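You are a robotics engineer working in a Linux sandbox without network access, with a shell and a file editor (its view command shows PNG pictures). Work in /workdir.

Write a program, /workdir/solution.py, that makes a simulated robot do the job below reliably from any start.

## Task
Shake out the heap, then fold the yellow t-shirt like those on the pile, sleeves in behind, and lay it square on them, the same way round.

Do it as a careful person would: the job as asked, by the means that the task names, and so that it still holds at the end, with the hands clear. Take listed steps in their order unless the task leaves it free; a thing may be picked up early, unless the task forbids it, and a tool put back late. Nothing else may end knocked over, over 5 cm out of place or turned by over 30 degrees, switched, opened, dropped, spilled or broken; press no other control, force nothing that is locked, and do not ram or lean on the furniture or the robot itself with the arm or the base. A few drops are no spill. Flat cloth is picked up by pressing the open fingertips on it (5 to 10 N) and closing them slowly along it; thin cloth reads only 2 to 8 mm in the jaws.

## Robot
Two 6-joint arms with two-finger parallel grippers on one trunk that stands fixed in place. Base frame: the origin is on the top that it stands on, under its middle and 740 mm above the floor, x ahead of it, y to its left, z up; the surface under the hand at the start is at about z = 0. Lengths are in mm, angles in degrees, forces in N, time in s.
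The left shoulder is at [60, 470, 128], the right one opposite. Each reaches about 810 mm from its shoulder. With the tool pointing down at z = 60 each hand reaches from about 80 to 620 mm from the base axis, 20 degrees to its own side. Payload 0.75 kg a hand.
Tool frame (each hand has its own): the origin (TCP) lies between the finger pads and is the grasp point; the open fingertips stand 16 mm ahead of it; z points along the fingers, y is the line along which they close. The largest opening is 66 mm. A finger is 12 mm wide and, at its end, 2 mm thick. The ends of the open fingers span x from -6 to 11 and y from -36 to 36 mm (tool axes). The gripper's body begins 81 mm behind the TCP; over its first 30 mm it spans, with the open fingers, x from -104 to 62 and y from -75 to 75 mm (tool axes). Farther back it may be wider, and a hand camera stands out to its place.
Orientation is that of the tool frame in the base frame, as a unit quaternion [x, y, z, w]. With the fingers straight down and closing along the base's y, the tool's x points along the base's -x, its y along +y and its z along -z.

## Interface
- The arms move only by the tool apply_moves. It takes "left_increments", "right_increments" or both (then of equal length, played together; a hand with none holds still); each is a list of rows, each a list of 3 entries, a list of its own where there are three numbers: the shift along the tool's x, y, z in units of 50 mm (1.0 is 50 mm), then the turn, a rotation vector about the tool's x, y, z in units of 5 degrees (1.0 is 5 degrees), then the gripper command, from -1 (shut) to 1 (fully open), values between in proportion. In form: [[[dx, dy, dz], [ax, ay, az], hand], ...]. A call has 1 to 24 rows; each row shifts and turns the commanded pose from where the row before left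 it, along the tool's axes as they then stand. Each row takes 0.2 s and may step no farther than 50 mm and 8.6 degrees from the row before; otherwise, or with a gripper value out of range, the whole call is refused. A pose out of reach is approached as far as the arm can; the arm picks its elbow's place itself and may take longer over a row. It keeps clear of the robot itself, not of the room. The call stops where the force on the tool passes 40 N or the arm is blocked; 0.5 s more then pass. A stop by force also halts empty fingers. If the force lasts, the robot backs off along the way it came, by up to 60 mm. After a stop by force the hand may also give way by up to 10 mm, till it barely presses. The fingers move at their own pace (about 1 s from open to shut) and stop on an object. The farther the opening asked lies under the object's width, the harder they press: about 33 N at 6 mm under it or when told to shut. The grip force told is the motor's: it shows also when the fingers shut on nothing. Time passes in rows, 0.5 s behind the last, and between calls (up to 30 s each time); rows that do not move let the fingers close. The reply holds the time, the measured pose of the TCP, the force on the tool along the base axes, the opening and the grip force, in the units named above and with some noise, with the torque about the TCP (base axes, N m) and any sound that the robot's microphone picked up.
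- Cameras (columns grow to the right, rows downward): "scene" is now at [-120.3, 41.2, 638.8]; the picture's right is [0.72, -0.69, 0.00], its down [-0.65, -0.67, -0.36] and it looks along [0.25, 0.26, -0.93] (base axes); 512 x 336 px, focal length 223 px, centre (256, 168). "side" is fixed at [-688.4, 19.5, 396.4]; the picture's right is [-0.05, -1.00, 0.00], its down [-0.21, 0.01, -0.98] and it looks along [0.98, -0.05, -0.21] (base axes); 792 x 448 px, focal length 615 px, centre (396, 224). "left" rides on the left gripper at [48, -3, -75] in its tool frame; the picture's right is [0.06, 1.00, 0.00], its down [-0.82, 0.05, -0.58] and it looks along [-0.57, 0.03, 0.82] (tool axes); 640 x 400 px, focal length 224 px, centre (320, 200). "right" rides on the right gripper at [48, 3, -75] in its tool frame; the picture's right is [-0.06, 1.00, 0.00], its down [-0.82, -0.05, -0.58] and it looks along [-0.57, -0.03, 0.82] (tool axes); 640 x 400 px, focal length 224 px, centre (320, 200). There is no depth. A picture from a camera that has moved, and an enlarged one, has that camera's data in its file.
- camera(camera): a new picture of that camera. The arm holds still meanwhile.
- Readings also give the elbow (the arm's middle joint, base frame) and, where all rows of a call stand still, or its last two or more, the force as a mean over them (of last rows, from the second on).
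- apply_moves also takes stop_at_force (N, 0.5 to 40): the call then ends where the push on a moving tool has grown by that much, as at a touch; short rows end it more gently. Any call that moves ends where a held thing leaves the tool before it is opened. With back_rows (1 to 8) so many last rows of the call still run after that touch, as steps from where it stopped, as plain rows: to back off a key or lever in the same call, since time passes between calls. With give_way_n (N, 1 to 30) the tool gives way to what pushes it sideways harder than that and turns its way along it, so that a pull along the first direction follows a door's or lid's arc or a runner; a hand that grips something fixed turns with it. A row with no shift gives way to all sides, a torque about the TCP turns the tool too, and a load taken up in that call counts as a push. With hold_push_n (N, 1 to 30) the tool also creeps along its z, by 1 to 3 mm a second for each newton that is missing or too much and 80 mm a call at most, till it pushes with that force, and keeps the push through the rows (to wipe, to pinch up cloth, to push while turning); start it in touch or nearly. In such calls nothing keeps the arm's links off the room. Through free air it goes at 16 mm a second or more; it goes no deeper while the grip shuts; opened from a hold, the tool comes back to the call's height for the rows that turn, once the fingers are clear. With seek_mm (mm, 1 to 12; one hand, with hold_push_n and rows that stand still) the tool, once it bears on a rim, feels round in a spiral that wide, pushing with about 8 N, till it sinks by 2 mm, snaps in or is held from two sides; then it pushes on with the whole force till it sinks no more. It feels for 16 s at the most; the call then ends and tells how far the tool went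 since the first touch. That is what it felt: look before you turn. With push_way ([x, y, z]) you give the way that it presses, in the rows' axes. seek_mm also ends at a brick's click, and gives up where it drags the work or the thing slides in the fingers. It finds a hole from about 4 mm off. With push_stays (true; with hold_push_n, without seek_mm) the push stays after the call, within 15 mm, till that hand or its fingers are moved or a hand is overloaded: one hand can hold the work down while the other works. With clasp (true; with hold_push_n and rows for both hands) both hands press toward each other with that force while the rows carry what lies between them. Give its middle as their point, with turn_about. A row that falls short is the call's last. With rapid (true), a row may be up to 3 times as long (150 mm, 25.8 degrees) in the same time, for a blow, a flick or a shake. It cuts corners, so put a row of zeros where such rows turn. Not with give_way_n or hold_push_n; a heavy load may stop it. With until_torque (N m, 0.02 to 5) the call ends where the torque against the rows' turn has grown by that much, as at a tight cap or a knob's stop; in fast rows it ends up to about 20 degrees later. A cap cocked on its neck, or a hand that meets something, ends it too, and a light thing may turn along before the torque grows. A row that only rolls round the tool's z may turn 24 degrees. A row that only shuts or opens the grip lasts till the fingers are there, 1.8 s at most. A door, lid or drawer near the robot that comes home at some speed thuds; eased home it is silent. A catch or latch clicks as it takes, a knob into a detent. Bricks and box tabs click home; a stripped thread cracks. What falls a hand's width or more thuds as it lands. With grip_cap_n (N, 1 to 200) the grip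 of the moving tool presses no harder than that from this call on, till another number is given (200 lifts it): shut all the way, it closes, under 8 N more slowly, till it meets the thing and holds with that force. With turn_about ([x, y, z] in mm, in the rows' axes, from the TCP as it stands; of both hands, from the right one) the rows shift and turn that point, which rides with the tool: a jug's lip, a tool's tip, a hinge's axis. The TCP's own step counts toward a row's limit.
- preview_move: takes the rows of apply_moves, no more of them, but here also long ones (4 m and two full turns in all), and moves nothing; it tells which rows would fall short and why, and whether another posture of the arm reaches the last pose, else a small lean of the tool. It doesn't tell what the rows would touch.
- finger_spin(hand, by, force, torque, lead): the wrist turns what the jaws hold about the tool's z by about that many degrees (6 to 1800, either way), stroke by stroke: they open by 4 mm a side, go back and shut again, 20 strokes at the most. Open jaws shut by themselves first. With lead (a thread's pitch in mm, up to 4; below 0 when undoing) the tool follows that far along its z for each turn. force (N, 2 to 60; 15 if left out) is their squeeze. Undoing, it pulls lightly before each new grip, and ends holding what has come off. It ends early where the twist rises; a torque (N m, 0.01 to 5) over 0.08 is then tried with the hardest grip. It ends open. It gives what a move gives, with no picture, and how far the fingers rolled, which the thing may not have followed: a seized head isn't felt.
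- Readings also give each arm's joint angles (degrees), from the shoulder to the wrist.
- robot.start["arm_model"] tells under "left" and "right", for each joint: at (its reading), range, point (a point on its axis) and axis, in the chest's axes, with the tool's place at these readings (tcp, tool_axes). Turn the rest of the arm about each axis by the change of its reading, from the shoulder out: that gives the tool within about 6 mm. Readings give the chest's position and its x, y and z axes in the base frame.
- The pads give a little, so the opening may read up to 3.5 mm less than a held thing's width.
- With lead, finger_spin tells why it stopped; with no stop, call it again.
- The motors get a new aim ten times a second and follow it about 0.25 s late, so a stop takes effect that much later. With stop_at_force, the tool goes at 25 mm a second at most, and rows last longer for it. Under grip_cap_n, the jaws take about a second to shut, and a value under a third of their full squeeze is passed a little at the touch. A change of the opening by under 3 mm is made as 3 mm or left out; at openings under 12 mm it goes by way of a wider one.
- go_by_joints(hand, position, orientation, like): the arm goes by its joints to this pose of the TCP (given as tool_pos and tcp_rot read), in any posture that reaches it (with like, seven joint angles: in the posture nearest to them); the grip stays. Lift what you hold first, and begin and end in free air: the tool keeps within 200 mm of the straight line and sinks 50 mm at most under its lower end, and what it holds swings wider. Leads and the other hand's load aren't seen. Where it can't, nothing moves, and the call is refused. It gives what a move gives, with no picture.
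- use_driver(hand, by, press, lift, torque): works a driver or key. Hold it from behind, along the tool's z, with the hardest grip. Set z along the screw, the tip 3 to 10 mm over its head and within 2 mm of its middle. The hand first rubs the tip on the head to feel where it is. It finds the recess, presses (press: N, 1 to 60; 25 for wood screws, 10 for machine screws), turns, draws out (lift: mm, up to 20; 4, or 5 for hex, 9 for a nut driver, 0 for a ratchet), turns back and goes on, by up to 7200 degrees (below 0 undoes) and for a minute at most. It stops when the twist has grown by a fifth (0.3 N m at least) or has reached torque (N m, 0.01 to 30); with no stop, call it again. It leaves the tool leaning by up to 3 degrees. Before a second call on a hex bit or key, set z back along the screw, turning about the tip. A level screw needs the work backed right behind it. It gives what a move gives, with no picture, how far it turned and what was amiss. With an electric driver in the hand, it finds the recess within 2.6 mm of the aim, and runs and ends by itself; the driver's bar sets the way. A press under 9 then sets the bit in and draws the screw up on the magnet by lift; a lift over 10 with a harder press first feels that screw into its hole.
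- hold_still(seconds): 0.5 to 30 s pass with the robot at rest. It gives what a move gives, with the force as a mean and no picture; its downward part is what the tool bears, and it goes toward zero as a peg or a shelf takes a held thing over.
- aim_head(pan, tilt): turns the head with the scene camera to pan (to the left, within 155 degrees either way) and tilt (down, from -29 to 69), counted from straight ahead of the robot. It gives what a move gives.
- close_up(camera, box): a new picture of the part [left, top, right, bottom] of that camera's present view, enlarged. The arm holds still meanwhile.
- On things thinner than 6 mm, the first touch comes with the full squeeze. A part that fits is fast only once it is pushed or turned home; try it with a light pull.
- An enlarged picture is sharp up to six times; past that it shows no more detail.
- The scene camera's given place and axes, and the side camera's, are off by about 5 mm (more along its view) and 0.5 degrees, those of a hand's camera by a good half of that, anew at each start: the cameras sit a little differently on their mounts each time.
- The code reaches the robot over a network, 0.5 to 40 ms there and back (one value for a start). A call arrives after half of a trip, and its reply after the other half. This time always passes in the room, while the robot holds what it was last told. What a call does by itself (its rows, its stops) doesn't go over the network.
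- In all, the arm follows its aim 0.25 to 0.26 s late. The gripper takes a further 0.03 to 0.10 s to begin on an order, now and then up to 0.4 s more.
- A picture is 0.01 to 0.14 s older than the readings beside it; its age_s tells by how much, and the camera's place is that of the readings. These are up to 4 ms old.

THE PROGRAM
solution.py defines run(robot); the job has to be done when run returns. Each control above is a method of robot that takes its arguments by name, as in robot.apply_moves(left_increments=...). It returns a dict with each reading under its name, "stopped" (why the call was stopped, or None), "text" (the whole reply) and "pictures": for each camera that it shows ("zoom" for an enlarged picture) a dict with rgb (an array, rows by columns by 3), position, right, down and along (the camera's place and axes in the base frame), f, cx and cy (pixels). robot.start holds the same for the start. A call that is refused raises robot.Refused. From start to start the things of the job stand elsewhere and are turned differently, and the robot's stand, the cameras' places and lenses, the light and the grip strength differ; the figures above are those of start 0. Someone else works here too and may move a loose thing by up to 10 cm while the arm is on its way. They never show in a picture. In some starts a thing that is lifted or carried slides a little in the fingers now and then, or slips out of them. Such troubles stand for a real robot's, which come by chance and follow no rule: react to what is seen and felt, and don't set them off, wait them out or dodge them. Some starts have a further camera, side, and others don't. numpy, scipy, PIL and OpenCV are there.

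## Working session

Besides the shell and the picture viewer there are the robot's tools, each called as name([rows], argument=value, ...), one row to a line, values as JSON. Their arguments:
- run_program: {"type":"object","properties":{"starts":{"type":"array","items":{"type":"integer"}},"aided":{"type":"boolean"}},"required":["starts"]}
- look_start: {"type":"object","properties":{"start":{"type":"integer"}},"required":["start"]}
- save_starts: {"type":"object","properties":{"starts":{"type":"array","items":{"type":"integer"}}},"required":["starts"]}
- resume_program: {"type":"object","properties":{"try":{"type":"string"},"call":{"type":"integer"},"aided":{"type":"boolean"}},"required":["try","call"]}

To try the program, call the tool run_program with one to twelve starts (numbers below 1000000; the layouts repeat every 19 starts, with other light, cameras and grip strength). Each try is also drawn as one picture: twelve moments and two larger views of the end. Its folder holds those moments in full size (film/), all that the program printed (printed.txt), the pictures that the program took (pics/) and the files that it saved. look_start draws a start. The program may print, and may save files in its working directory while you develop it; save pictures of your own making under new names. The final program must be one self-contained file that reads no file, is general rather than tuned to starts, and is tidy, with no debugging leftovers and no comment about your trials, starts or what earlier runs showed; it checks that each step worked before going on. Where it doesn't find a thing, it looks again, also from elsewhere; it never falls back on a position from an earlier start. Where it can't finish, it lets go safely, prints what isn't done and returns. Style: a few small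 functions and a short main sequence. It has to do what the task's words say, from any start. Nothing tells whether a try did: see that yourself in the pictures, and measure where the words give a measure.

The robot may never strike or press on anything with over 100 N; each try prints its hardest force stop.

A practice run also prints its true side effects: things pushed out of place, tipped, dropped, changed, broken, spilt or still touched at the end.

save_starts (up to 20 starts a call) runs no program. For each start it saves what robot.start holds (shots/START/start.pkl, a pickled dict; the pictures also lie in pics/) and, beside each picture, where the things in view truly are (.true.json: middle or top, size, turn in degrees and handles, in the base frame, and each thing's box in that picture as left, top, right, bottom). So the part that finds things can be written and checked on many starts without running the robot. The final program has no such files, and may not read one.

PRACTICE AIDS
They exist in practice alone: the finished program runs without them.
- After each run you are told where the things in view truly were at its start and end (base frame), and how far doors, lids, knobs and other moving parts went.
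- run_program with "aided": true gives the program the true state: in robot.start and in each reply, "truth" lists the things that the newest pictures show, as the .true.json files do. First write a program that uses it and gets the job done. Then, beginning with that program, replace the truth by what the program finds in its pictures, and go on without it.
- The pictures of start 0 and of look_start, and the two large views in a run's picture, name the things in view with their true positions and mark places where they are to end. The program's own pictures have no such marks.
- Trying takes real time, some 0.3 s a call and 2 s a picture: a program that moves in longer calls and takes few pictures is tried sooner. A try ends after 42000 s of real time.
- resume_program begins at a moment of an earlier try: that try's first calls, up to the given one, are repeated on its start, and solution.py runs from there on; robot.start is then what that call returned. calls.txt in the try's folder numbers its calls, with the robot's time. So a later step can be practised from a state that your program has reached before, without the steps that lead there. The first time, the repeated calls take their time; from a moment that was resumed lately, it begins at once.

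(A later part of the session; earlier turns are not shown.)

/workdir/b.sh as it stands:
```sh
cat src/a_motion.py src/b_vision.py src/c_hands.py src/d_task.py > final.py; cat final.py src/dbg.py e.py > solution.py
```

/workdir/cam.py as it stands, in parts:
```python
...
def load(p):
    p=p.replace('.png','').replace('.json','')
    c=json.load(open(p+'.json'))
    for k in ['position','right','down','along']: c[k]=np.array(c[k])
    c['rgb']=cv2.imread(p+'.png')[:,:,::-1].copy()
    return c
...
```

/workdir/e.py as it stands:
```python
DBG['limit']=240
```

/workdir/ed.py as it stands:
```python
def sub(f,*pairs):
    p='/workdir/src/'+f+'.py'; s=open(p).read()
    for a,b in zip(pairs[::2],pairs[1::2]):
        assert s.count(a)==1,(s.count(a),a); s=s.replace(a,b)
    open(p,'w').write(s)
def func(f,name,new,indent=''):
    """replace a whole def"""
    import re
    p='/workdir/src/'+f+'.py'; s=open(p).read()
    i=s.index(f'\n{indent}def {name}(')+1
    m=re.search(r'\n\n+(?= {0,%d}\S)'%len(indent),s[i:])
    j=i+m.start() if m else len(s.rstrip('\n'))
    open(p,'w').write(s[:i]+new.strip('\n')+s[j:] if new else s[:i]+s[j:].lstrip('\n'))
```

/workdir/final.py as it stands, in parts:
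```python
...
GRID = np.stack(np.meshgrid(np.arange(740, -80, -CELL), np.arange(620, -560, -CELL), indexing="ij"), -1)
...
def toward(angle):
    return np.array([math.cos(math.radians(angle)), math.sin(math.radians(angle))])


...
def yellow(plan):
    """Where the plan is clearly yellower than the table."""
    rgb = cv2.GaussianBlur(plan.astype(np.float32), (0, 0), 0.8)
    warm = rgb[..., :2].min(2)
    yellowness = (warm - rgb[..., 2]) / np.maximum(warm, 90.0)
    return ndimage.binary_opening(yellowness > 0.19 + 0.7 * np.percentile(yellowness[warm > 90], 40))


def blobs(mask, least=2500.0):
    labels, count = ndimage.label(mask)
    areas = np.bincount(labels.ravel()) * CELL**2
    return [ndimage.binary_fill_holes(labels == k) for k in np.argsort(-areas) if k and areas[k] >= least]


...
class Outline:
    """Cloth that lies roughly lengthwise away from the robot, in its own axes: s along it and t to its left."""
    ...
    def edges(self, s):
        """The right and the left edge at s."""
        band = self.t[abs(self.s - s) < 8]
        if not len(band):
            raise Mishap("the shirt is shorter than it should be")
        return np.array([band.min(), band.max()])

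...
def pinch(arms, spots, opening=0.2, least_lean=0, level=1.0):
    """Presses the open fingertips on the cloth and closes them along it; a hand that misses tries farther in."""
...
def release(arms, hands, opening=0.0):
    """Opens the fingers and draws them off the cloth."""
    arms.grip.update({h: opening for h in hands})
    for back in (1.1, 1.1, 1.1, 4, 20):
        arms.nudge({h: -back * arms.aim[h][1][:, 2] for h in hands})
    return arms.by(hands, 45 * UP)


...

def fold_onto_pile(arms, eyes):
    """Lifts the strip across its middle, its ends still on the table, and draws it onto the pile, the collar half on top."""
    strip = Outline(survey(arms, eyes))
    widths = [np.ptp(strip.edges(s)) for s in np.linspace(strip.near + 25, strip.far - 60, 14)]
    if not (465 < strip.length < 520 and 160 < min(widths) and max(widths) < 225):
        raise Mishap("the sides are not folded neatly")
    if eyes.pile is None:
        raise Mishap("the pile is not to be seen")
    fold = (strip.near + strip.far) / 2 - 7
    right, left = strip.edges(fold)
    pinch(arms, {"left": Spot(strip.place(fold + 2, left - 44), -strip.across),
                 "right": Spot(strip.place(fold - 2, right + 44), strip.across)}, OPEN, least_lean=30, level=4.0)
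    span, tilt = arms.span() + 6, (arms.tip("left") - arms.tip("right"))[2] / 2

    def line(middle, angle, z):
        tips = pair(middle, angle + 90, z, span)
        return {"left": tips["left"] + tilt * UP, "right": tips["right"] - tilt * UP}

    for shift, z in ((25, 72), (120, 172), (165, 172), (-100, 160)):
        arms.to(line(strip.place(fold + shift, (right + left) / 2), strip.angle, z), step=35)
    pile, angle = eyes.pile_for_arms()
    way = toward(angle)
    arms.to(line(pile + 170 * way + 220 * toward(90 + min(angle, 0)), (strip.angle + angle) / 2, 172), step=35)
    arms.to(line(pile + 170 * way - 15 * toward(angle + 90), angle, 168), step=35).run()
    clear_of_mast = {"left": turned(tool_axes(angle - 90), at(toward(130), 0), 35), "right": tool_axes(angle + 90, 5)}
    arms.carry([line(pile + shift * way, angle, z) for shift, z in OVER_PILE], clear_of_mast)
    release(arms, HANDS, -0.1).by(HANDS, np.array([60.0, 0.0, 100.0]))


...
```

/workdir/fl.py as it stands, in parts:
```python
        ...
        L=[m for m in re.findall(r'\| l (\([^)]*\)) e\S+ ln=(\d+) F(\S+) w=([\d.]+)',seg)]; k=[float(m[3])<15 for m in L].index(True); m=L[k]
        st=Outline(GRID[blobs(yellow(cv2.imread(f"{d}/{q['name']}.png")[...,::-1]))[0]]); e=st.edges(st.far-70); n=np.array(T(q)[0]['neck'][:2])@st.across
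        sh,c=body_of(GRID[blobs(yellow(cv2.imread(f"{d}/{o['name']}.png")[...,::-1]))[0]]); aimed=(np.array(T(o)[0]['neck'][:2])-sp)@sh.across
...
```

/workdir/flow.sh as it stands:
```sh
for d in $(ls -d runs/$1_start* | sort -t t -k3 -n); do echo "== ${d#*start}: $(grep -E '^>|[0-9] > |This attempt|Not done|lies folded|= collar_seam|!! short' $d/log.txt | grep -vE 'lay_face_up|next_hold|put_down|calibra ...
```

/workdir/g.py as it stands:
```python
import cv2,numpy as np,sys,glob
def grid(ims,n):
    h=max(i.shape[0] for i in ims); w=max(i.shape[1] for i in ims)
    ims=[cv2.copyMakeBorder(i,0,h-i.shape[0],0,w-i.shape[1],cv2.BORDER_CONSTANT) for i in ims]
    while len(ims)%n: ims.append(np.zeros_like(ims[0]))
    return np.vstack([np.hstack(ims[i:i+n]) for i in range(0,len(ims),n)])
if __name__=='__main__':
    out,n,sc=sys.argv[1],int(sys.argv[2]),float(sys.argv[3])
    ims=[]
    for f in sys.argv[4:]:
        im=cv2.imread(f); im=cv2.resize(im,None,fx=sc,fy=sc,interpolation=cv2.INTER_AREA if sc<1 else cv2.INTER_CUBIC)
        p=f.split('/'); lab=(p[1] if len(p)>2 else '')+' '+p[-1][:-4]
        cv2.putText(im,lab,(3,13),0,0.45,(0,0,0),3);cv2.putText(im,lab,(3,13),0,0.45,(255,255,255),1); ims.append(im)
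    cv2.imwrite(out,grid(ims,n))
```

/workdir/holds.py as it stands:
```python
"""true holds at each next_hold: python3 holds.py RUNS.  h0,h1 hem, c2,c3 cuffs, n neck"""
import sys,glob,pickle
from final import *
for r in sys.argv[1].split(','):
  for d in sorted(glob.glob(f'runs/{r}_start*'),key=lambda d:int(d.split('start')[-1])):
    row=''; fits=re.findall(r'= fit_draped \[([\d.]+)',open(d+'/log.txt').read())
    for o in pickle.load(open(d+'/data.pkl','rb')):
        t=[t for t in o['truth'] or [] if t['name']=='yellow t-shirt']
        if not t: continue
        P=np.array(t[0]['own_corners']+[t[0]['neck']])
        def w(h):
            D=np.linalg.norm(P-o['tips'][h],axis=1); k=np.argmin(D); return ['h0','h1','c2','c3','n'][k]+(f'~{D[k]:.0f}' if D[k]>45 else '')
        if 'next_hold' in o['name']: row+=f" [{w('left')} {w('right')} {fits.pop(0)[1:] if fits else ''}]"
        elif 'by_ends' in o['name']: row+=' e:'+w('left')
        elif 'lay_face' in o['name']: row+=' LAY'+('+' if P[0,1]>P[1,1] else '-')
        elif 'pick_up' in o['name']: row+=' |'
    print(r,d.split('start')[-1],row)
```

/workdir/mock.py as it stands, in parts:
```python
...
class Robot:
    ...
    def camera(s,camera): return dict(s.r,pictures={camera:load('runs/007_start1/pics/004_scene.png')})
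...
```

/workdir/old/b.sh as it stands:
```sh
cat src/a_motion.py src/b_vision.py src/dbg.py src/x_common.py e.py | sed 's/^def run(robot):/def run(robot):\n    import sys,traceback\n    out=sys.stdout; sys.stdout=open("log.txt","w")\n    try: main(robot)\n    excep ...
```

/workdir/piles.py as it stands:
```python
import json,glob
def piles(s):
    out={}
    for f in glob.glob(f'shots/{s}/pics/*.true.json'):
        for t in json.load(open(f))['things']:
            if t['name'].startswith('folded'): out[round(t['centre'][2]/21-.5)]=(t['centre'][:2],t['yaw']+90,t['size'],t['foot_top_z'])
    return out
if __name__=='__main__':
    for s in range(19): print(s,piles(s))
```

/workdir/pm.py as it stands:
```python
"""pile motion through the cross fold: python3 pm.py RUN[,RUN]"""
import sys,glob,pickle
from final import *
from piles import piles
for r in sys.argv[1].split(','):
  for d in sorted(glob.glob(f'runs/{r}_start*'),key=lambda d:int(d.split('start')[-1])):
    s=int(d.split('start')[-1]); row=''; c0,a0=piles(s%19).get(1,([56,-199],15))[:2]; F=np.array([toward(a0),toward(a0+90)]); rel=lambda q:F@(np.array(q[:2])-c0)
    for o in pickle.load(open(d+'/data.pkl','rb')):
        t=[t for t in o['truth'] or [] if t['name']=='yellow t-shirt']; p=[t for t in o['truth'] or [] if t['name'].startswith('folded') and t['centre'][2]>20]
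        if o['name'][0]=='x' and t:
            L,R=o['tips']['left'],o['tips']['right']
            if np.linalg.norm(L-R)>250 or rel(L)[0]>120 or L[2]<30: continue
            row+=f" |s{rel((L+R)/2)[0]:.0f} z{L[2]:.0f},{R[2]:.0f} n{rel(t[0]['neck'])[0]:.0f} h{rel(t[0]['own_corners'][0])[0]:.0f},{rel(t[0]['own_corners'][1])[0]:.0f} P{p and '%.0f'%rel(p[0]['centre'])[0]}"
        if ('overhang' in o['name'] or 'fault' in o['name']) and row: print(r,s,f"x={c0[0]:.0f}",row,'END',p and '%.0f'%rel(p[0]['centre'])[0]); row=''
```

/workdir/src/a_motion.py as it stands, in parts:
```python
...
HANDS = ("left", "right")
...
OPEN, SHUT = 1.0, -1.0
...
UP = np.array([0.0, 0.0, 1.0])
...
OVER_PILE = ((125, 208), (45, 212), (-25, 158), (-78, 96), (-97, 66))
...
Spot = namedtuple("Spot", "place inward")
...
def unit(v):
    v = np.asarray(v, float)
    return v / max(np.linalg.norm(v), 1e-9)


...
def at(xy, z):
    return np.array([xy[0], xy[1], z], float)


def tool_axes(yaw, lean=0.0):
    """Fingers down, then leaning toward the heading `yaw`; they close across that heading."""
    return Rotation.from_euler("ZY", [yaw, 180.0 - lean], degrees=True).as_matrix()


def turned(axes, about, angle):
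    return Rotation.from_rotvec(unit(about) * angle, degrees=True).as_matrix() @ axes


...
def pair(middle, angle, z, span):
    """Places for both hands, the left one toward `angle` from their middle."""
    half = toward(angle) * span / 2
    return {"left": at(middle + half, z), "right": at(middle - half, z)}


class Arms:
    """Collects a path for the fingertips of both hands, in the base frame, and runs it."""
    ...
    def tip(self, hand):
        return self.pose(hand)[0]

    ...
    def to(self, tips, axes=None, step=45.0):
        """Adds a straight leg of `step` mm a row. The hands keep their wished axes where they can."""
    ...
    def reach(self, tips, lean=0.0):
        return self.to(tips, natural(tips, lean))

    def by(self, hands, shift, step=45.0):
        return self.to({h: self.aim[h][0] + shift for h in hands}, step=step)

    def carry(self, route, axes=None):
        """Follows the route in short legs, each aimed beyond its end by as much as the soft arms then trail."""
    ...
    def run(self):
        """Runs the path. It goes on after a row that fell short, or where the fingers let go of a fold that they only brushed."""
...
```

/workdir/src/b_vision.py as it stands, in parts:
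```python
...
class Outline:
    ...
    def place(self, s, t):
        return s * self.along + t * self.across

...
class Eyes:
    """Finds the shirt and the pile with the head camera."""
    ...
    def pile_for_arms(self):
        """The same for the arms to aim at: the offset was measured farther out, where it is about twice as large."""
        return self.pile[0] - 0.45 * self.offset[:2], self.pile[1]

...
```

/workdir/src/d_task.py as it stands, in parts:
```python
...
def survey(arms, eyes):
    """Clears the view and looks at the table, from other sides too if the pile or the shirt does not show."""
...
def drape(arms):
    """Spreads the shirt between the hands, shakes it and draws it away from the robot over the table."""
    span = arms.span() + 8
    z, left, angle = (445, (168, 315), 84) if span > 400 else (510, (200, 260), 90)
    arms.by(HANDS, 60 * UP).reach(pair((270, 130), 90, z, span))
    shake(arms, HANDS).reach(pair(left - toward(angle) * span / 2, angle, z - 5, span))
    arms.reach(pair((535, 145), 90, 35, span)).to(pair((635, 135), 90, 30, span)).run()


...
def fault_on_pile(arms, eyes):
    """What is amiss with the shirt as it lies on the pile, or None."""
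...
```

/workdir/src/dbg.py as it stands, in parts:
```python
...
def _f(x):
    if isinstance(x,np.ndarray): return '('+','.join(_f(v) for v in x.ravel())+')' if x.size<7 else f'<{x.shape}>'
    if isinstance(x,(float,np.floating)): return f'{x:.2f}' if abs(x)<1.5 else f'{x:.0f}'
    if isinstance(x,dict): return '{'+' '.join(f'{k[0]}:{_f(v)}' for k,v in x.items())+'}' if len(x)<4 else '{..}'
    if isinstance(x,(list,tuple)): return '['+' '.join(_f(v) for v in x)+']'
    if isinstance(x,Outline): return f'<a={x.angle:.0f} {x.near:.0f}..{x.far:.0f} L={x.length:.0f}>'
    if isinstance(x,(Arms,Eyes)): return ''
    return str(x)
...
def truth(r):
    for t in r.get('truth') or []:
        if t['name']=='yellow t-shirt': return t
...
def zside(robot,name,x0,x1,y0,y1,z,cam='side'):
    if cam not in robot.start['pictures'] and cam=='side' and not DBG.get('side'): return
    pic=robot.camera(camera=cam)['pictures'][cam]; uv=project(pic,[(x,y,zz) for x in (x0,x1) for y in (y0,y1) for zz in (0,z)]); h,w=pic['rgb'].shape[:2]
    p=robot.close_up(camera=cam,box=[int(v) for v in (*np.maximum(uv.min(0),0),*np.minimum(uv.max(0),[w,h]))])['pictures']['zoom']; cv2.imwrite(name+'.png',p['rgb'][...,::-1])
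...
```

```bash
cd /workdir; sh flow.sh 036; python3 ev.py 036; python3 lays.py 036; python3 holds.py 036
```

```text
== 101: pick_up@8 ends@17 drape@51 drape@67 LAY@84 U@100 X@113   = collar_seam [(124,-2) 0.03] The shirt lies folded on the pile. 
== 102: pick_up@8 ends@17 drape@48 drape@65 LAY@82 ends@105 drape@121 drape@137 LAY@153 U@170 X@183   = collar_seam [(120,6) 0.03] The shirt lies folded on the pile. 
== 107: pick_up@8 ends@17 drape@68 drape@84 LAY@102 ends@122 drape@137 drape@153 LAY@171 U@187 X@202   = collar_seam [(114,18) 0.04] The shirt lies folded on the pile. 
== 112: pick_up@9 ends@18 drape@49 drape@66 LAY@84 U@100 X@114 !! the shirt stands out beyond the pile's edges. take_back@153 pick_up@176 ends@183 drape@198 drape@214 LAY@232 
== 113: pick_up@8 ends@17 drape@50 drape@67 LAY@84 U@100 X@114   = collar_seam [(126,10) 0.03] The shirt lies folded on the pile. 
== 114: pick_up@8 ends@17 drape@49 ends@68 drape@101 !! stopped in row 17 (right hand): the force on the tool passed its li pick_up@116 ends@124 drape@140 !! stopped in row 19 (right hand): the force on the tool passed its li pick_up@155 ends@162 drape@177 ends@196 drape@211 drape@228 
== 116: pick_up@7 ends@16 drape@48 !! the shirt slipped out of the fingers. pick_up@66 ends@72 drape@87 ends@106 drape@121 drape@138 LAY@155 ends@176 drape@192 !! stopped in row 18 (right hand): the force on the tool passed its li pick_up@207 ends@213 drape@228 
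== 118: pick_up@8 ends@17 drape@49 !! stopped in row 17 (right hand): the force on the tool passed its li pick_up@64 ends@71 drape@86 ends@105 drape@120 ends@139 drape@155 drape@171 LAY@189 ends@210 drape@225 
== 121: pick_up@7 ends@16 drape@49 drape@66 LAY@83 U@98 X@113   = collar_seam [(138,4) 0.04] The shirt lies folded on the pile. 
== 122: pick_up@8 ends@17 drape@48 drape@65 ends@84 drape@99 drape@116 LAY@125 ends@148 drape@164 ends@182 drape@197 LAY@214 U@230 
== 125: pick_up@8 ends@18 drape@51 ends@72 drape@88 LAY@105 ends@127 drape@144 drape@161 LAY@179 U@194 X@209 
== 128: pick_up@7 ends@16 drape@48 LAY@66 U@82 X@96   = collar_seam [(108,4) 0.05] The shirt lies folded on the pile. 
036 101 seen [1. 1.] moved (array([-1., -0.]), 0.0) NR,FR,FL,NL [-106.  -92.] [ 104. -122.] [109. 106.] [-111.   84.] neck [125.   4.] 44.0 hem [121.  52.] [113. -61.] top 81.0 ctr [  2. -13.]
036 102 seen [6. 6.] moved (array([0., 0.]), 0.0) NR,FR,FL,NL [-133.  -72.] [  81. -130.] [111.  96.] [-107.   92.] neck [121.  14.] 44.0 hem [108.  18.] [ 78. -70.] top 85.0 ctr [-9. -6.]
036 107 seen [0. 3.] moved (array([-30.,  10.]), 2.0) NR,FR,FL,NL [-112.  -99.] [ 104. -113.] [ 87. 129.] [-120.   96.] neck [109.  19.] 30.0 hem [91. 67.] [104. -61.] top 84.0 ctr [-9.  4.]
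036 112 seen [11. 12.] moved (array([0., 0.]), 0.0) NR,FR,FL,NL [-97. -95.] [  96. -137.] [101. 122.] [-106.  102.] neck [124.   5.] 38.0 hem [102.  84.] [ 81. -96.] top 93.0 ctr [-2. -4.]
036 113 seen [4. 7.] moved (array([0., 0.]), 0.0) NR,FR,FL,NL [-110.  -95.] [ 101. -121.] [115.  89.] [-116.   85.] neck [119.  18.] 42.0 hem [103.  50.] [101. -62.] top 80.0 ctr [-5. -4.]
036 121 seen [ -6. -16.] moved (array([0., 0.]), 0.0) NR,FR,FL,NL [-123.  -94.] [ 106. -125.] [119.  90.] [-107.   82.] neck [124.  13.] 39.0 hem [113.  62.] [ 75. -67.] top 79.0 ctr [ -5. -12.]
036 128 seen [-2. -2.] moved (array([0., 0.]), 0.0) NR,FR,FL,NL [-127.  -87.] [  97. -109.] [ 93. 100.] [-120.   96.] neck [105.   8.] 45.0 hem [98. 42.] [108. -81.] top 82.0 ctr [-18.  -2.]
036 101 p07 a=  2 w 341-349 L=473 sl -216,221 col   0 res 2.3 ink 0.62 print   1 true   1 open 0.93 | strip w 202,200,194,192,186 print  10 neck  15 top 24
036 102 p07 a= -0 w 322-332 L=450 sl -201,185 col  30 res 2.2 ink 0.62 print  16 true  32 open 0.86
036 102 p11 a= -0 w 334-346 L=460 sl -216,204 col   6 res 2.2 ink 0.72 print  -2 true   8 open 0.90 | strip w 194,192,188,184,180 print  -2 neck  13 top 24
036 107 p12 a=  5 w 348-354 L=468 sl -217,210 col   4 res 2.0 ink 0.75 print   2 true   3 open 0.92 | strip w 204,202,198,196,186 print  -3 neck -10 top 28
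036 112 p07 a=  6 w 344-354 L=475 sl -220,206 col  -2 res 2.2 ink 0.75 print   4 true  -3 open 0.90 | strip w 196,192,184,182,182 print   2 neck -13 top 26
036 113 p07 a=  5 w 337-343 L=453 sl -217,201 col   8 res 2.7 ink 0.63 print   4 true  14 open 0.88 | strip w 192,192,190,184,176 print   4 neck   6 top 25
036 121 p07 a=  0 w 352-364 L=482 sl -217,227 col   0 res 2.6 ink 0.77 print  -0 true   9 open 0.92 | strip w 202,200,196,190,188 print   8 neck  18 top 24
036 122 p10 a= -2 w 322-339 L=460 sl -206,218 col  10 res 2.5 ink 0.50 print  20 true   2 open 0.86
036 122 p15 a=  2 w 343-355 L=471 sl -228,206 col   6 res 2.7 ink 0.57 print   4 true   5 open 0.91
036 125 p12 a= -0 w 336-350 L=464 sl -213,219 col  10 res 2.1 ink 0.73 print  -1 true  12 open 0.90 | strip w 198,202,204,198,184 print  -4 neck   9 top 23
036 128 p06 a=  2 w 348-354 L=473 sl -224,207 col   2 res 2.0 ink 0.77 print  -3 true   2 open 0.92 | strip w 196,194,192,188,184 print  -5 neck   2 top 23
036 101  | e:h1~140 e:c3 [c3 h1 .89] [c3 c2 .97] LAY+
036 102  | e:h1~98 e:c3~58 [c3~48 h1 .90] [c3 c2 .95] LAY+ e:h0 [h0 c2 .91] [c3 c2 .95] LAY+
036 107  | e:h1~128 e:c3 e:h1 [h1 c3 .95] [c2 c3 .97] LAY- e:c3 [c3 h1 .96] [c3 c2 .93] LAY+
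036 112  | e:h1~132 e:c3 [c3 h1 .93] [c3 c2 .96] LAY+ | e:h0 [h0 c2 .95] [c3 c2 .95]
036 113  | e:h1~103 e:c3 [c3 h1 .94] [c3 c2 .94] LAY+
036 114  | e:h1~112 e:c3 [c3 c2 .57] e:h0~129 e:c3 | e:h1 | e:c2 [c2 c3 .66] e:h1 [h1 c3 .90] [c2 c3 .99]
036 116  | e:h1~130 e:c3 | e:c2 [c2 h0 .62] e:h1 [h1 c3 .93] [c2 c3 .96] LAY- e:c3 | e:c2 [c2 h0 .95]
036 118  | e:h1~119 e:c3 | e:h1 [h1 n .94] e:h0 [h0 c2 .69] e:h1 [h1 c3 .92] [c2 c3 .95] LAY- e:c3 [c3 h1 .96]
036 121  | e:h1~134 e:c3 [c3 h1 .94] [c3 c2 .94] LAY+
036 122  | e:h1~99 e:n~101 [c3~93 h1 .90] [c2 h1 .66] e:n~84 [n~85 h1 .91] [h0 h1 .88] LAY+ e:h0 [h0 c2 .71] e:c3 [c3 c2 .96] LAY+
036 125  | e:h1~143 e:c3 [c3 h1 .80] e:c2 [c2 c3 .96] LAY- e:c3 [c3 h1 .95] [c3 c2 .94] LAY+
036 128  | e:h1~131 e:c3 [c3 c2 .95] LAY+
```

```bash
cd /workdir && for s in 114 116 118; do grep -B3 -E 'This attempt' runs/036_start$s/log.txt | grep -E 'STOP' ; grep -B2 -E 'drape t=.*STOP|> put_down' runs/036_start$s/log.txt | grep -vE '^>|^--' | sed 's/real=[0-9]* //; s/^ *//; s/STOP.*/STOP/' | cut -c1-160; echo; done
```

```text
      drape t=111.2 real=2601 | l (601,393,20) e(0,0,0) ln=24 F(-4,0,-5) w=2.4 g=30 | r (596,-112,7) e(0,0,0) ln=19 F(3,2,0) w=2.2 g=30 STOP stopped in row 17 (right hand): the force on the tool passed its limit
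      drape t=150.6 real=3469 | l (613,409,16) e(0,0,0) ln=28 F(-2,0,-5) w=3.2 g=30 | r (610,-135,7) e(0,0,0) ln=23 F(-1,-2,0) w=2.8 g=14 STOP stopped in row 19 (right hand): the force on the tool passed its limit
drape t=107.3 | l (218,326,385) e(-2,0,2) ln=28 F(0,0,5) w=2.2 g=30 | r (176,-171,376) e(0,4,-6) ln=15 F(4,8,9) w=2.2 g=30
drape t=111.2 | l (601,393,20) e(0,0,0) ln=24 F(-4,0,-5) w=2.4 g=30 | r (596,-112,7) e(0,0,0) ln=19 F(3,2,0) w=2.2 g=30 STOP
drape t=146.0 | l (174,315,437) e(6,0,-2) ln=32 F(4,0,8) w=3.4 g=30 | r (116,-220,435) e(5,8,-5) ln=17 F(3,7,10) w=2.8 g=14
drape t=150.6 | l (613,409,16) e(0,0,0) ln=28 F(-2,0,-5) w=3.2 g=30 | r (610,-135,7) e(0,0,0) ln=23 F(-1,-2,0) w=2.8 g=14 STOP

      drape t=202.2 real=4753 | l (613,394,18) e(0,0,0) ln=28 F(-2,0,-4) w=4.4 g=29 | r (608,-118,3) e(0,0,0) ln=22 F(-7,-5,0) w=1.6 g=30 STOP stopped in row 18 (right hand): the force on the tool passed its limit
drape t=54.2 | l (217,327,386) e(-3,0,3) ln=29 F(0,-1,4) w=3.2 g=29 | r (173,-185,378) e(0,2,-3) ln=15 F(2,5,6) w=0.0 g=27
drape t=198.0 | l (196,319,410) e(1,-2,-1) ln=30 F(3,-1,8) w=4.4 g=29 | r (149,-183,405) e(4,6,-5) ln=16 F(2,5,7) w=1.6 g=29
drape t=202.2 | l (613,394,18) e(0,0,0) ln=28 F(-2,0,-4) w=4.4 g=29 | r (608,-118,3) e(0,0,0) ln=22 F(-7,-5,0) w=1.6 g=30 STOP

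      drape t=59.2 real=1333 | l (600,393,21) e(0,0,0) ln=23 F(-3,0,-3) w=2.9 g=21 | r (595,-115,5) e(0,0,0) ln=18 F(-16,-10,-1) w=2.6 g=4 STOP stopped in row 17 (right hand): the force on the tool passed its limit
drape t=55.3 | l (219,325,381) e(-1,-1,-1) ln=28 F(2,-1,6) w=2.9 g=21 | r (179,-175,376) e(3,2,-6) ln=15 F(4,8,10) w=2.6 g=4
drape t=59.2 | l (600,393,21) e(0,0,0) ln=23 F(-3,0,-3) w=2.9 g=21 | r (595,-115,5) e(0,0,0) ln=18 F(-16,-10,-1) w=2.6 g=4 STOP
```

View /workdir/v/a.png

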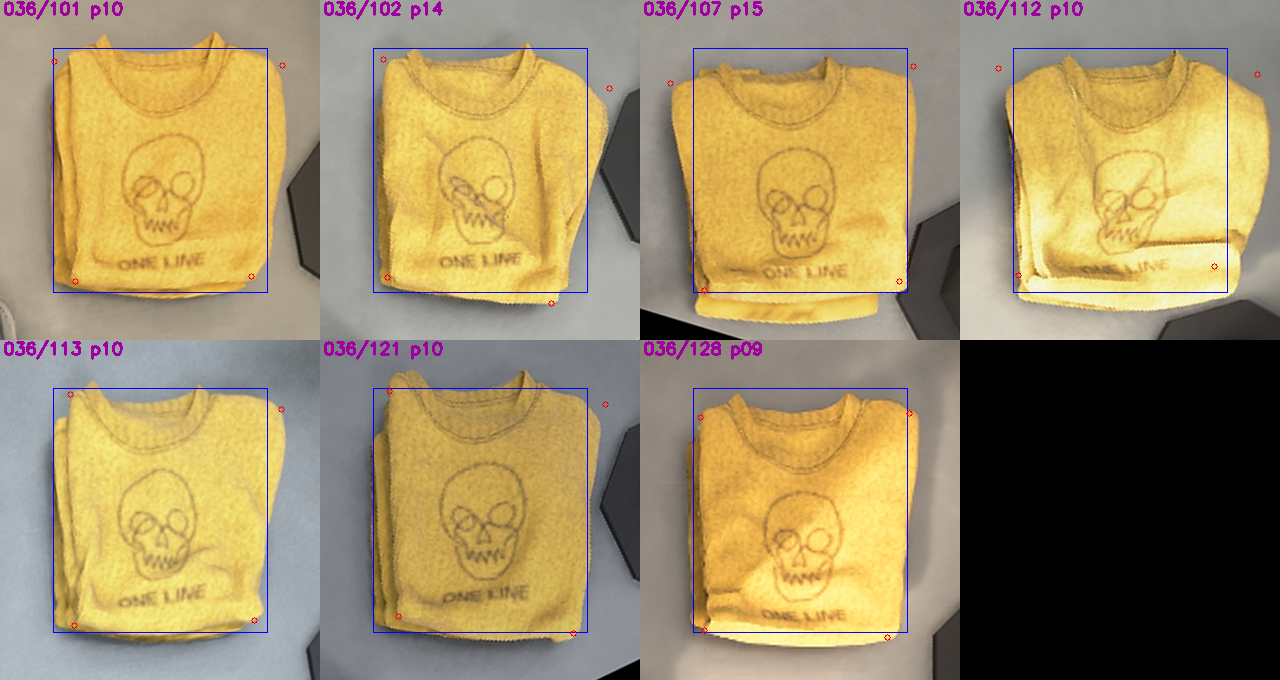

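```bash
cd /workdir; python3 pm.py 036 | grep -E '^036 (107|101)' | cut -c1-520; python3 pm.py 035 | grep -E '^035 117' | cut -c1-520; cat > sl.py <<'E'
"""sleeves in the strip against the flare on the pile: python3 sl.py RUNS"""
import sys,glob,pickle
from final import *
from piles import piles
rows=[]
for r in sys.argv[1].split(','):
  for d in sorted(glob.glob(f'runs/{r}_start*'),key=lambda d:int(d.split('start')[-1])):
    s=int(d.split('start')[-1]); D=[o for o in pickle.load(open(d+'/data.pkl','rb')) if o['name'][0]=='p']; T=lambda o:[t for t in o['truth'] or [] if t['name']=='yellow t-shirt'][0]; log=open(d+'/log.txt').read()
    c0,a0=piles(s%19).get(1,([56,-199],15))[:2]; F=np.array([toward(a0),toward(a0+90)]); rel=lambda q:F@(np.array(q[:2])-c0)
    for q,f in zip(D,D[1:]):
        if not('fold_onto' in q['name'] and 'fault' in f['name']): continue
        st=Outline(GRID[blobs(yellow(cv2.imread(f"{d}/{q['name']}.png")[...,::-1]))[0]]); e=st.edges(st.far-70); t=lambda p:np.array(p[:2])@st.across; n=t(T(q)['neck']); O=T(q)['own_corners']
        C=np.array([rel(p) for p in T(f)['corners']]); C=C[np.argsort(np.arctan2(C[:,1],C[:,0]))]; N=rel(T(f)['neck'])[1]; O2=[rel(p)[1] for p in T(f)['own_corners']]
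        w=[m for m in re.findall(r'w=([\d.]+) g=\d+ \| r.*w=([\d.]+)',log[log.index(q['name']):]) if float(m[0])<20][1]
        rows.append((N-C[1,1]-(n-e[0]),n-e[0],t(O[2])-e[0],O2[2]-C[1,1],float(w[1]),C[2,1]-N-(e[1]-n),e[1]-n,e[1]-t(O[3]),C[2,1]-O2[3],float(w[0]),C[2,1]-C[1,1],a0,c0[0],f'{r}/{s}'))
rows.sort(); print('Ropen Rdist Rslv  after wR | Lopen Ldist Lslv after wL | farW angle x')
for r in rows: print(' '.join(f'{v:5.0f}' if k not in(4,9) else f'{v:4.1f} |' for k,v in enumerate(r[:-1])),r[-1])
A=np.array([r[:-1] for r in rows]); print(np.corrcoef(A.T)[[0,10]].round(2))
E
python3 sl.py 034,035,036
```

```text
036 101 x=124  |s102 z214,211 n165 h162,136 P0 |s72 z206,211 n154 h159,131 P0 |s47 z213,212 n143 h143,128 P0 |s21 z195,195 n141 h140,131 P-1 |s-1 z178,179 n141 h139,132 P-1 |s-23 z155,162 n142 h138,131 P-1 |s-39 z140,140 n140 h135,127 P-1 |s-59 z116,119 n133 h129,121 P-1 |s-76 z85,96 n131 h125,118 P-1 |s-92 z62,65 n125 h121,113 P-1 END -1
036 107 x=99  |s102 z199,213 n166 h144,139 P0 |s74 z202,212 n153 h142,134 P0 |s45 z210,214 n132 h117,125 P-25 |s22 z198,196 n131 h109,123 P-30 |s-1 z173,179 n131 h108,123 P-30 |s-25 z154,161 n128 h108,122 P-30 |s-42 z138,141 n127 h107,120 P-30 |s-61 z113,118 n119 h100,112 P-30 |s-76 z93,100 n117 h99,110 P-30 |s-86 z81,86 n113 h94,106 P-30 |s-95 z64,68 n110 h91,104 P-30 END -30
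035 117 x=105  |s106 z197,212 n169 h170,128 P0 |s78 z211,213 n141 h152,131 P0 |s47 z210,213 n135 h145,128 P-4 |s24 z198,195 n131 h132,126 P-11 |s2 z175,180 n135 h133,127 P-11 |s-19 z147,159 n137 h133,127 P-11 |s-37 z114,137 n136 h131,128 P-11 |s-56 z113,116 n127 h119,118 P-11 |s-73 z97,97 n120 h110,110 P-11 |s-83 z83,80 n117 h106,106 P-11 |s-92 z71,68 n112 h100,103 P-11 END -11
Ropen Rdist Rslv  after wR | Lopen Ldist Lslv after wL | farW angle x
    1    98   151   127  6.2 |    15    94   158   125  5.6 |   208    -5   183 034/104
    8    85   167   141  5.1 |     4   105   166   153  4.6 |   201    -2    78 034/108
    9    90   161   142  6.8 |    15   103   164   118  6.5 |   217   -11   105 035/117
   12    95   131   129  6.3 |    -8    97   163   150  6.8 |   196   -11   124 035/120
   17   113   139   129  7.0 |    32    93   174   144  7.0 |   254   -14   161 035/118
   18   108   145   100  3.8 |    24    78   155   138  7.0 |   228   -11   124 036/101
   21    98   146   141  3.6 |     9    90   164   131  6.0 |   218    16    99 034/107
   22    95   171   149  6.5 |     1    91   165   158  7.0 |   209     0   208 036/128
   27   111   163   126  4.3 |     2    75   161   165  6.8 |   215   -26   134 036/121
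   29    98   160   125  5.2 |    -5    97   164   167  6.8 |   219     7   178 035/119
   32    95   152   127  6.4 |     9    86   163   120  6.0 |   221    15    56 034/106
   35    78   163   139  3.9 |    13   111   164   135  4.8 |   236   -13   236 035/116
   36   116   148   113  5.0 |    -2    89   161   105  6.1 |   238   -26   134 035/121
   36    95   171   142  3.8 |    21    91   158   156  6.5 |   243     0   208 035/128
   38    89   160   120  6.3 |    -2   101   150   145  8.3 |   225    -7   135 034/111
   40    89   158   155  6.5 |    -6   100   165   124  8.7 |   223    -1   201 034/110
   42   102   164   109  6.0 |     5    76   161    94  4.5 |   226   -26   134 036/102
   43   119   134    99  7.8 |   -33    86   160   118  6.0 |   214    11   179 035/122
   44    95   144   126  6.2 |   -12    83   166    91  5.7 |   211   -10   248 036/113
   47    85   153   139  4.3 |     5   105   160   152  6.0 |   242    16    99 036/107
   57    94   163   152  5.2 |    -5    92   169   168  6.2 |   238     1   191 034/105
   64    78   163   112  5.3 |    12   104   173   144  5.9 |   259    28   188 036/112
[[ 1.   -0.19  0.19 -0.12 -0.08 -0.34 -0.01  0.16 -0.06 -0.    0.57  0.33
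   0.35]
 [ 0.57 -0.08  0.17 -0.08 -0.27  0.46  0.16  0.28  0.1   0.04  1.    0.17
   0.18]]
```

```bash
cd /workdir && sed -n '76,92p' runs/036_start112/calls.txt | cut -c1-70; grep -A3 '> fold_onto_pile' runs/036_start112/log.txt | head -4 | cut -c1-130; python3 -c "
import pickle
for s in (112,107):
  for o in pickle.load(open(f'runs/036_start{s}/data.pkl','rb')):
    if 'fold_onto' in o['name']: print(o['name'],o['offset'],o['pile'])"; ls runs/036_start112/x*side* | head -3; grep -n ' 11[5-9]\.' runs/036_start112/calls.txt | head -4 | cut -c1-60
```

```text
76 104.7 s apply_moves
77 106.5 s apply_moves
78 111.1 s apply_moves
79 114.2 s apply_moves
80 114.3 s close_up
81 114.3 s close_up
82 114.4 s close_up
83 114.4 s close_up
84 114.5 s close_up
85 114.6 s camera
86 119.0 s apply_moves
87 119.1 s close_up
88 119.1 s close_up
89 119.2 s close_up
90 119.2 s close_up
91 119.2 s close_up
92 119.4 s camera
w428:182 > fold_onto_pile t= 114.2
      fold_onto_pile t=119.0 real=2889 | l (354,436,207) e(4,-3,-8) ln=1 F(9,0,2) w=23.3 g=0 | r (326,-399,174) e(-3,0,-10) ln=2 F
   LOOK p09_fold_onto_pile [[[165 122 2] [164 60 3] [525 177 11] [539 23 2]] [634 92 2] 0.49 26]
  = as_pile [(185,-251) 29]
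p09_fold_onto_pile [-9.09187309  0.49567752  0.        ] (array([ 191.93139341, -229.89929156]), 28.767648696899414)
p14_fold_onto_pile [-0.06768472 -7.14299943  0.        ] (array([  98.36101899, -209.56304112]), 16.798372268676758)
runs/036_start112/x01_side.png
runs/036_start112/x02_side.png
runs/036_start112/x03_side.png
86:86 119.0 s apply_moves
87:87 119.1 s close_up
88:88 119.1 s close_up
89:89 119.2 s close_up
```

```bash
cd /workdir && cat > /tmp/p.py <<'E'
from ed import *
sub('d_task','arms.reach(pair((535, 145), 90, 35, span)).to(pair((635, 135), 90, 30, span)).run()','arms.reach(pair((535, 145), 90, 35, span), 20).reach(pair((635, 135), 90, 30, span), 38).run()')
E
python3 /tmp/p.py; cat > e1.py <<'E'
DBG['limit']=999
def main(robot):
    arms,eyes=Arms(robot),Eyes(robot); eyes.offset=np.array(OFFSET); DBG['side']=True
    strip = Outline(survey(arms, eyes))
    fold = (strip.near + strip.far) / 2 - 7
    right, left = strip.edges(fold)
    pinch(arms, {"left": Spot(strip.place(fold + 2, left - INSET), -strip.across),
                 "right": Spot(strip.place(fold - 2, right + INSET), strip.across)}, OPEN, least_lean=30, level=4.0)
    span, tilt = arms.span() + 6, (arms.tip("left") - arms.tip("right"))[2] / 2
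    def line(middle, angle, z):
        tips = pair(middle, angle + 90, z, span)
        return {"left": tips["left"] + tilt * UP, "right": tips["right"] - tilt * UP}
    here=lambda shift,z: line(strip.place(fold + shift, (right + left) / 2), strip.angle, z)
    pile, angle = eyes.pile_for_arms(); way = toward(angle)
    clear = {"left": turned(tool_axes(angle - 90), at(toward(130), 0), 35), "right": tool_axes(angle + 90, 5)}
    def note():
        arms.run(); DBG['j']=j=DBG.get('j',0)+1; L,R=arms.tip('left'),arms.tip('right'); c=(L+R)/2; v=unit((L-R)[:2]); F=np.array([[v[1],-v[0]],v]); t=truth(robot.camera(camera='scene'))
        rel=lambda q:np.append(F@(np.array(q[:2])-c[:2]),q[2]); print('##',j,'z',_f(np.array([L[2],R[2]])),'n',_f(rel(t['neck'])),'h',*[_f(rel(q)) for q in t['own_corners']])
        zside(robot,f'k{j:02d}',c[0]-60,c[0]+60,c[1]-160,c[1]+160,260)
    variant(**{k:v for k,v in locals().items() if k in('arms','line','here','pile','angle','way','clear','note','strip')})
    release(arms, HANDS, -0.1).by(HANDS, np.array([60.0, 0.0, 100.0]))
    print('FAULT',fault_on_pile(arms,eyes))
OFFSET=(-9.1,0.5,0); INSET=44
E
cp e1.py e.py; cat >> e.py <<'E'
def variant(arms,line,here,pile,angle,way,clear,note,strip):
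    arms.to(here(0,170),step=35); note()
    arms.to(here(0,250),step=25); note()
    arms.to(line(pile + 170 * way + 220 * toward(90 + min(angle, 0)), (strip.angle + angle) / 2, 250), step=30)
    arms.to(line(pile + 170 * way, angle, 250), step=30); note()
    arms.carry([line(pile + s * way, angle, z) for s, z in ((125,232),(45,212))], clear); note()
    arms.carry([line(pile + s * way, angle, z) for s, z in OVER_PILE[2:]], clear)
E
sh b.sh
```

```text
(no output)
```

resume_program(try="036_start112", call=86, aided=true)

```text
start 112: the program ran to its end; ended at 155 s after 53 calls; force stops 0; side effects: none; picture: runs/037_start112/film.png
truly, at the start (base frame, mm): yellow t-shirt middle [129.0, 112.0, 36.0], its own corners (two of the hem, then the upper outer ends) [[56.0, 116.0, 3.0], [141.0, 133.0, 20.0], [145.0, 11.0, 1.0], [75.0, 189.0, 1.0]], the middle of its top edge [221.0, 64.0, 3.0], 17% lying open; folded yellow t-shirt middle [188.0, -246.0, 31.0], turned -62.0 degrees; folded yellow t-shirt middle [188.0, -244.0, 10.0], turned -62.0 degrees
truly, at the end (base frame, mm): yellow t-shirt middle [193.0, -253.0, 53.0], its own corners (two of the hem, then the upper outer ends) [[251.0, -103.0, 53.0], [265.0, -329.0, 20.0], [291.0, -249.0, 45.0], [262.0, -224.0, 48.0]], the middle of its top edge [296.0, -183.0, 36.0], 32% lying open; folded yellow t-shirt middle [188.0, -246.0, 31.0], turned -62.0 degrees; folded yellow t-shirt middle [188.0, -244.0, 10.0], turned -62.0 degrees
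```

```bash
cd /workdir && cat > r.sh <<'E'
d=$(ls -d runs/0*_start* | tail -1); r=$(basename $d | cut -c1-3); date; grep -E '^##|FAULT|Error|!!' $d/log.txt; python3 ev.py $r | cut -c5-; cp v/a.png v/e$r.png
python3 - <<P
import cv2,glob,numpy as np
I=[cv2.imread(f) for f in sorted(glob.glob('$d/k*.png'))+['v/e$r.png']]
cv2.imwrite('v/a.png',np.hstack([cv2.resize(i,(i.shape[1]*270//i.shape[0],270),interpolation=cv2.INTER_AREA) for i in I]))
P
E
sh r.sh
```

```text
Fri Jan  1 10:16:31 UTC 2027
## 1 z (135,161) n (145,7,2) h (-129,-3,4) (-111,-73,2) (45,71,37) (31,-65,2)
## 2 z (216,239) n (51,6,9) h (-25,20,2) (-13,-101,27) (24,-20,38) (-16,-26,59)
## 3 z (227,247) n (23,-12,18) h (13,45,2) (-39,-114,44) (9,-30,45) (-20,-32,72)
## 4 z (203,226) n (76,-19,16) h (90,74,13) (-26,-130,40) (52,-68,45) (48,-29,57)
FAULT the shirt stands out beyond the pile's edges
112 seen [11. 12.] moved (array([0., 0.]), 0.0) NR,FR,FL,NL [-109.  -94.] [  96. -144.] [118. 112.] [-102.  103.] neck [125.   5.] 36.0 hem [123.  97.] [  29. -109.] top 85.0 ctr [ 1. -9.]
```

View /workdir/v/a.png

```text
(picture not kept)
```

```bash
cd /workdir; grep 't=.*real' runs/037_start112/log.txt | sed -n '4,10p' | sed 's/real=[0-9]* //; s/^ *//' | cut -c1-135; for s in 036_start{112,107,113,128,101} 034_start{104,108}; do echo -n "$s: "; grep 'fold_onto_pile t=.*real' runs/$s/log.txt | grep -E 'w=[0-9]\.' | head -4 | sed 's/.*| l (\([^)]*\)) e(\([^)]*\)).*| r (\([^)]*\)) e(\([^)]*\)).*/\1,\2,\3,\4/' | awk -F, '{printf "x%s y%s z%s/%s e%s/%s | ", $1,$2,$3,$9,$6,$12}'; echo; done
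```

```text
t=130.3 | l (388,155,135) e(-2,1,-23) ln=29 F(0,-1,-5) w=6.8 g=10 | r (390,54,161) e(0,-1,-20) ln=33 F(-8,-10,-5) w=5.3 g=31
t=131.9 | l (391,153,216) e(0,0,-22) ln=29 F(1,0,-5) w=6.8 g=10 | r (393,56,239) e(2,0,-22) ln=37 F(-7,-8,-7) w=5.3 g=31
t=134.9 | l (324,-102,227) e(3,3,-10) ln=33 F(-6,14,-6) w=6.8 g=11 | r (372,-185,247) e(3,6,-15) ln=29 F(9,7,3) w=5.3 g=31
t=137.9 | l (301,-118,225) e(0,0,-9) ln=42 F(-10,14,-6) w=6.6 g=10 | r (346,-205,255) e(-1,0,-5) ln=5 F(-9,-7,-8) w=5.3 g=31
t=138.7 | l (285,-125,220) e(3,1,-10) ln=39 F(-3,6,-3) w=6.6 g=10 | r (334,-209,236) e(2,4,-13) ln=5 F(7,8,4) w=5.3 g=32
t=139.5 | l (261,-140,209) e(4,0,-14) ln=39 F(5,-9,4) w=6.6 g=10 | r (311,-224,234) e(4,3,-11) ln=5 F(7,8,3) w=5.3 g=31
t=140.5 | l (237,-150,210) e(5,1,-11) ln=44 F(-7,16,-7) w=6.6 g=10 | r (281,-238,229) e(1,3,-10) ln=5 F(8,9,5) w=5.3 g=31
036_start112: x396 y151 z2/26 e2/17 | x332 y-13 z148/163 e-8/-19 | x332 y-116 z144/165 e-11/-14 | x314 y-122 z161/193 e-11/-5 | 
036_start107: x391 y151 z3/7 e2/4 | x256 y-47 z160/161 e-7/-10 | x257 y-116 z156/162 e-9/-8 | x236 y-120 z173/180 e-9/-6 | 
036_start113: x404 y151 z8/21 e5/14 | x450 y-6 z157/154 e-8/-23 | x421 y-206 z146/163 e-15/-11 | x402 y-203 z146/192 e-43/-8 | 
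036_start128: x395 y160 z6/5 e4/3 | x377 y-35 z161/154 e-9/-16 | x377 y-170 z155/155 e-12/-13 | x356 y-169 z166/185 e-28/-9 | 
036_start101: x387 y149 z9/10 e4/6 | x326 y-38 z158/161 e-12/-10 | x301 y-207 z153/165 e-14/-3 | x286 y-202 z155/178 e-30/-4 | 
034_start104: x390 y157 z12/-0.29 e8/0 | x363 y-26 z167/149 e-9/-16 | x356 y-195 z161/155 e-13/-6 | x334 y-191 z170/178 e-30/-7 | 
034_start108: x394 y153 z7/12 e3/9 | x254 y-61 z158/162 e-9/-9 | x251 y-165 z155/164 e-10/-5 | x228 y-159 z173/188 e-17/-4 | 
```

```bash
cd /workdir && grep -A7 '> fold_onto_pile' runs/036_start112/log.txt >/dev/null; grep 'fold_onto_pile t=.*real' runs/036_start112/log.txt | sed -n '2,5p' | sed 's/real=[0-9]* //; s/^ *fold_onto_pile//' | cut -c1-135; cat > /tmp/t.py <<'E'
import glob,re,numpy as np
for d in sorted(glob.glob('runs/03[456]_start*')):
    log=open(d+'/log.txt').read()
    M=re.findall(r'fold_onto_pile t=\S+ real\S+ \| l (\([^)]*\)) e\S+ ln=\d+ F(\S+) w=([\d.]+).*\| r (\([^)]*\)) e\S+ ln=\d+ F(\S+) w=([\d.]+)',log)
    k=[i for i,m in enumerate(M) if float(m[2])<15]
    if not k: continue
    a,b=M[k[0]-1],M[k[0]]; z=lambda s:eval(s)[2]
    print(d[5:],f"span {eval(a[0])[1]-eval(a[3])[1]:.0f} touch z {z(a[0]):3.0f}/{z(a[3]):3.0f} F {z(a[1]):2}/{z(a[4]):2}  shut z {z(b[0]):3.0f}/{z(b[3]):3.0f} F {z(b[1]):2}/{z(b[4]):2} w {b[2]}/{b[5]}")
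E
python3 /tmp/t.py
```

```text
 t=123.0 | l (394,152,3) e(1,0,0) ln=30 F(1,0,4) w=66.0 g=0 | r (391,61,27) e(2,4,23) ln=40 F(0,-3,20) w=66.0 g=0
 t=123.8 | l (395,151,3) e(2,0,2) ln=30 F(0,1,10) w=65.8 g=0 | r (391,61,27) e(2,4,23) ln=40 F(1,-4,20) w=66.0 g=0
 t=125.7 | l (396,151,2) e(3,0,2) ln=30 F(0,1,10) w=6.4 g=18 | r (387,63,26) e(-1,6,17) ln=40 F(-2,0,12) w=6.6 g=16
 t=131.3 | l (332,-13,148) e(1,3,-8) ln=29 F(-6,9,-2) w=5.9 g=16 | r (368,-102,163) e(0,5,-19) ln=32 F(9,8,0) w=5.3 g=31
034_start104 span 112 touch z  12/  2 F 12/ 5  shut z  12/ -0 F 12/ 5 w 5.7/6.3
034_start105 span 147 touch z   6/ 12 F  7/10  shut z   5/ 11 F 11/ 9 w 6.2/5.8
034_start106 span 107 touch z   7/  3 F  9/ 7  shut z   6/  2 F 12/ 8 w 6.2/6.8
034_start107 span 104 touch z   5/ 11 F  8/11  shut z   3/  7 F  8/ 8 w 7.0/4.3
034_start108 span 99 touch z  10/ 12 F 11/ 9  shut z   7/ 12 F 11/12 w 6.2/5.9
034_start110 span 105 touch z   8/ 12 F  9/11  shut z   8/ 13 F 11/10 w 9.1/6.8
034_start111 span 108 touch z   7/  8 F  9/ 8  shut z   7/  8 F 11/ 9 w 9.7/6.7
035_start112 span 99 touch z   3/ 27 F  9/21  shut z   2/ 25 F 10/13 w 5.5/5.9
035_start116 span 109 touch z  10/  4 F 12/ 8  shut z  10/  4 F 13/ 7 w 7.1/4.1
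035_start117 span 109 touch z   9/  8 F 11/ 9  shut z   9/  9 F 12/ 8 w 6.8/7.2
035_start118 span 122 touch z  11/  7 F 14/ 6  shut z  10/  5 F 10/ 9 w 7.2/7.2
035_start119 span 105 touch z  14/ 14 F 24/13  shut z  14/ 13 F 12/ 9 w 8.2/6.2
035_start120 span 110 touch z   9/ 11 F 12/ 9  shut z   9/ 10 F  9/10 w 8.2/7.8
035_start121 span 116 touch z  10/ 13 F 13/15  shut z   9/ 11 F 10/ 8 w 6.8/5.0
035_start122 span 123 touch z   8/ 11 F 10/11  shut z   8/ 11 F 10/10 w 6.9/9.7
035_start128 span 108 touch z   6/  7 F  8/ 7  shut z   6/  6 F 11/ 7 w 9.5/6.2
036_start101 span 102 touch z   9/ 12 F 13/10  shut z   9/ 10 F  9/ 9 w 7.3/4.2
036_start102 span 101 touch z  10/ 14 F 13/12  shut z   8/ 14 F  8/10 w 5.8/6.5
036_start107 span 109 touch z   6/ 10 F  5/10  shut z   3/  7 F  7/ 8 w 6.2/5.5
036_start112 span 90 touch z   3/ 27 F 10/20  shut z   2/ 26 F 10/12 w 6.4/6.6
036_start113 span 99 touch z   8/ 20 F 10/15  shut z   8/ 21 F 10/13 w 6.5/7.0
036_start121 span 108 touch z   9/ 14 F 12/15  shut z   8/ 13 F 11/ 8 w 13.7/5.0
036_start125 span 117 touch z   7/  1 F  5/ 7  shut z   6/  1 F  9/ 7 w 5.9/6.7
036_start128 span 103 touch z   7/  7 F  7/ 8  shut z   6/  5 F  8/ 9 w 7.0/7.0
```

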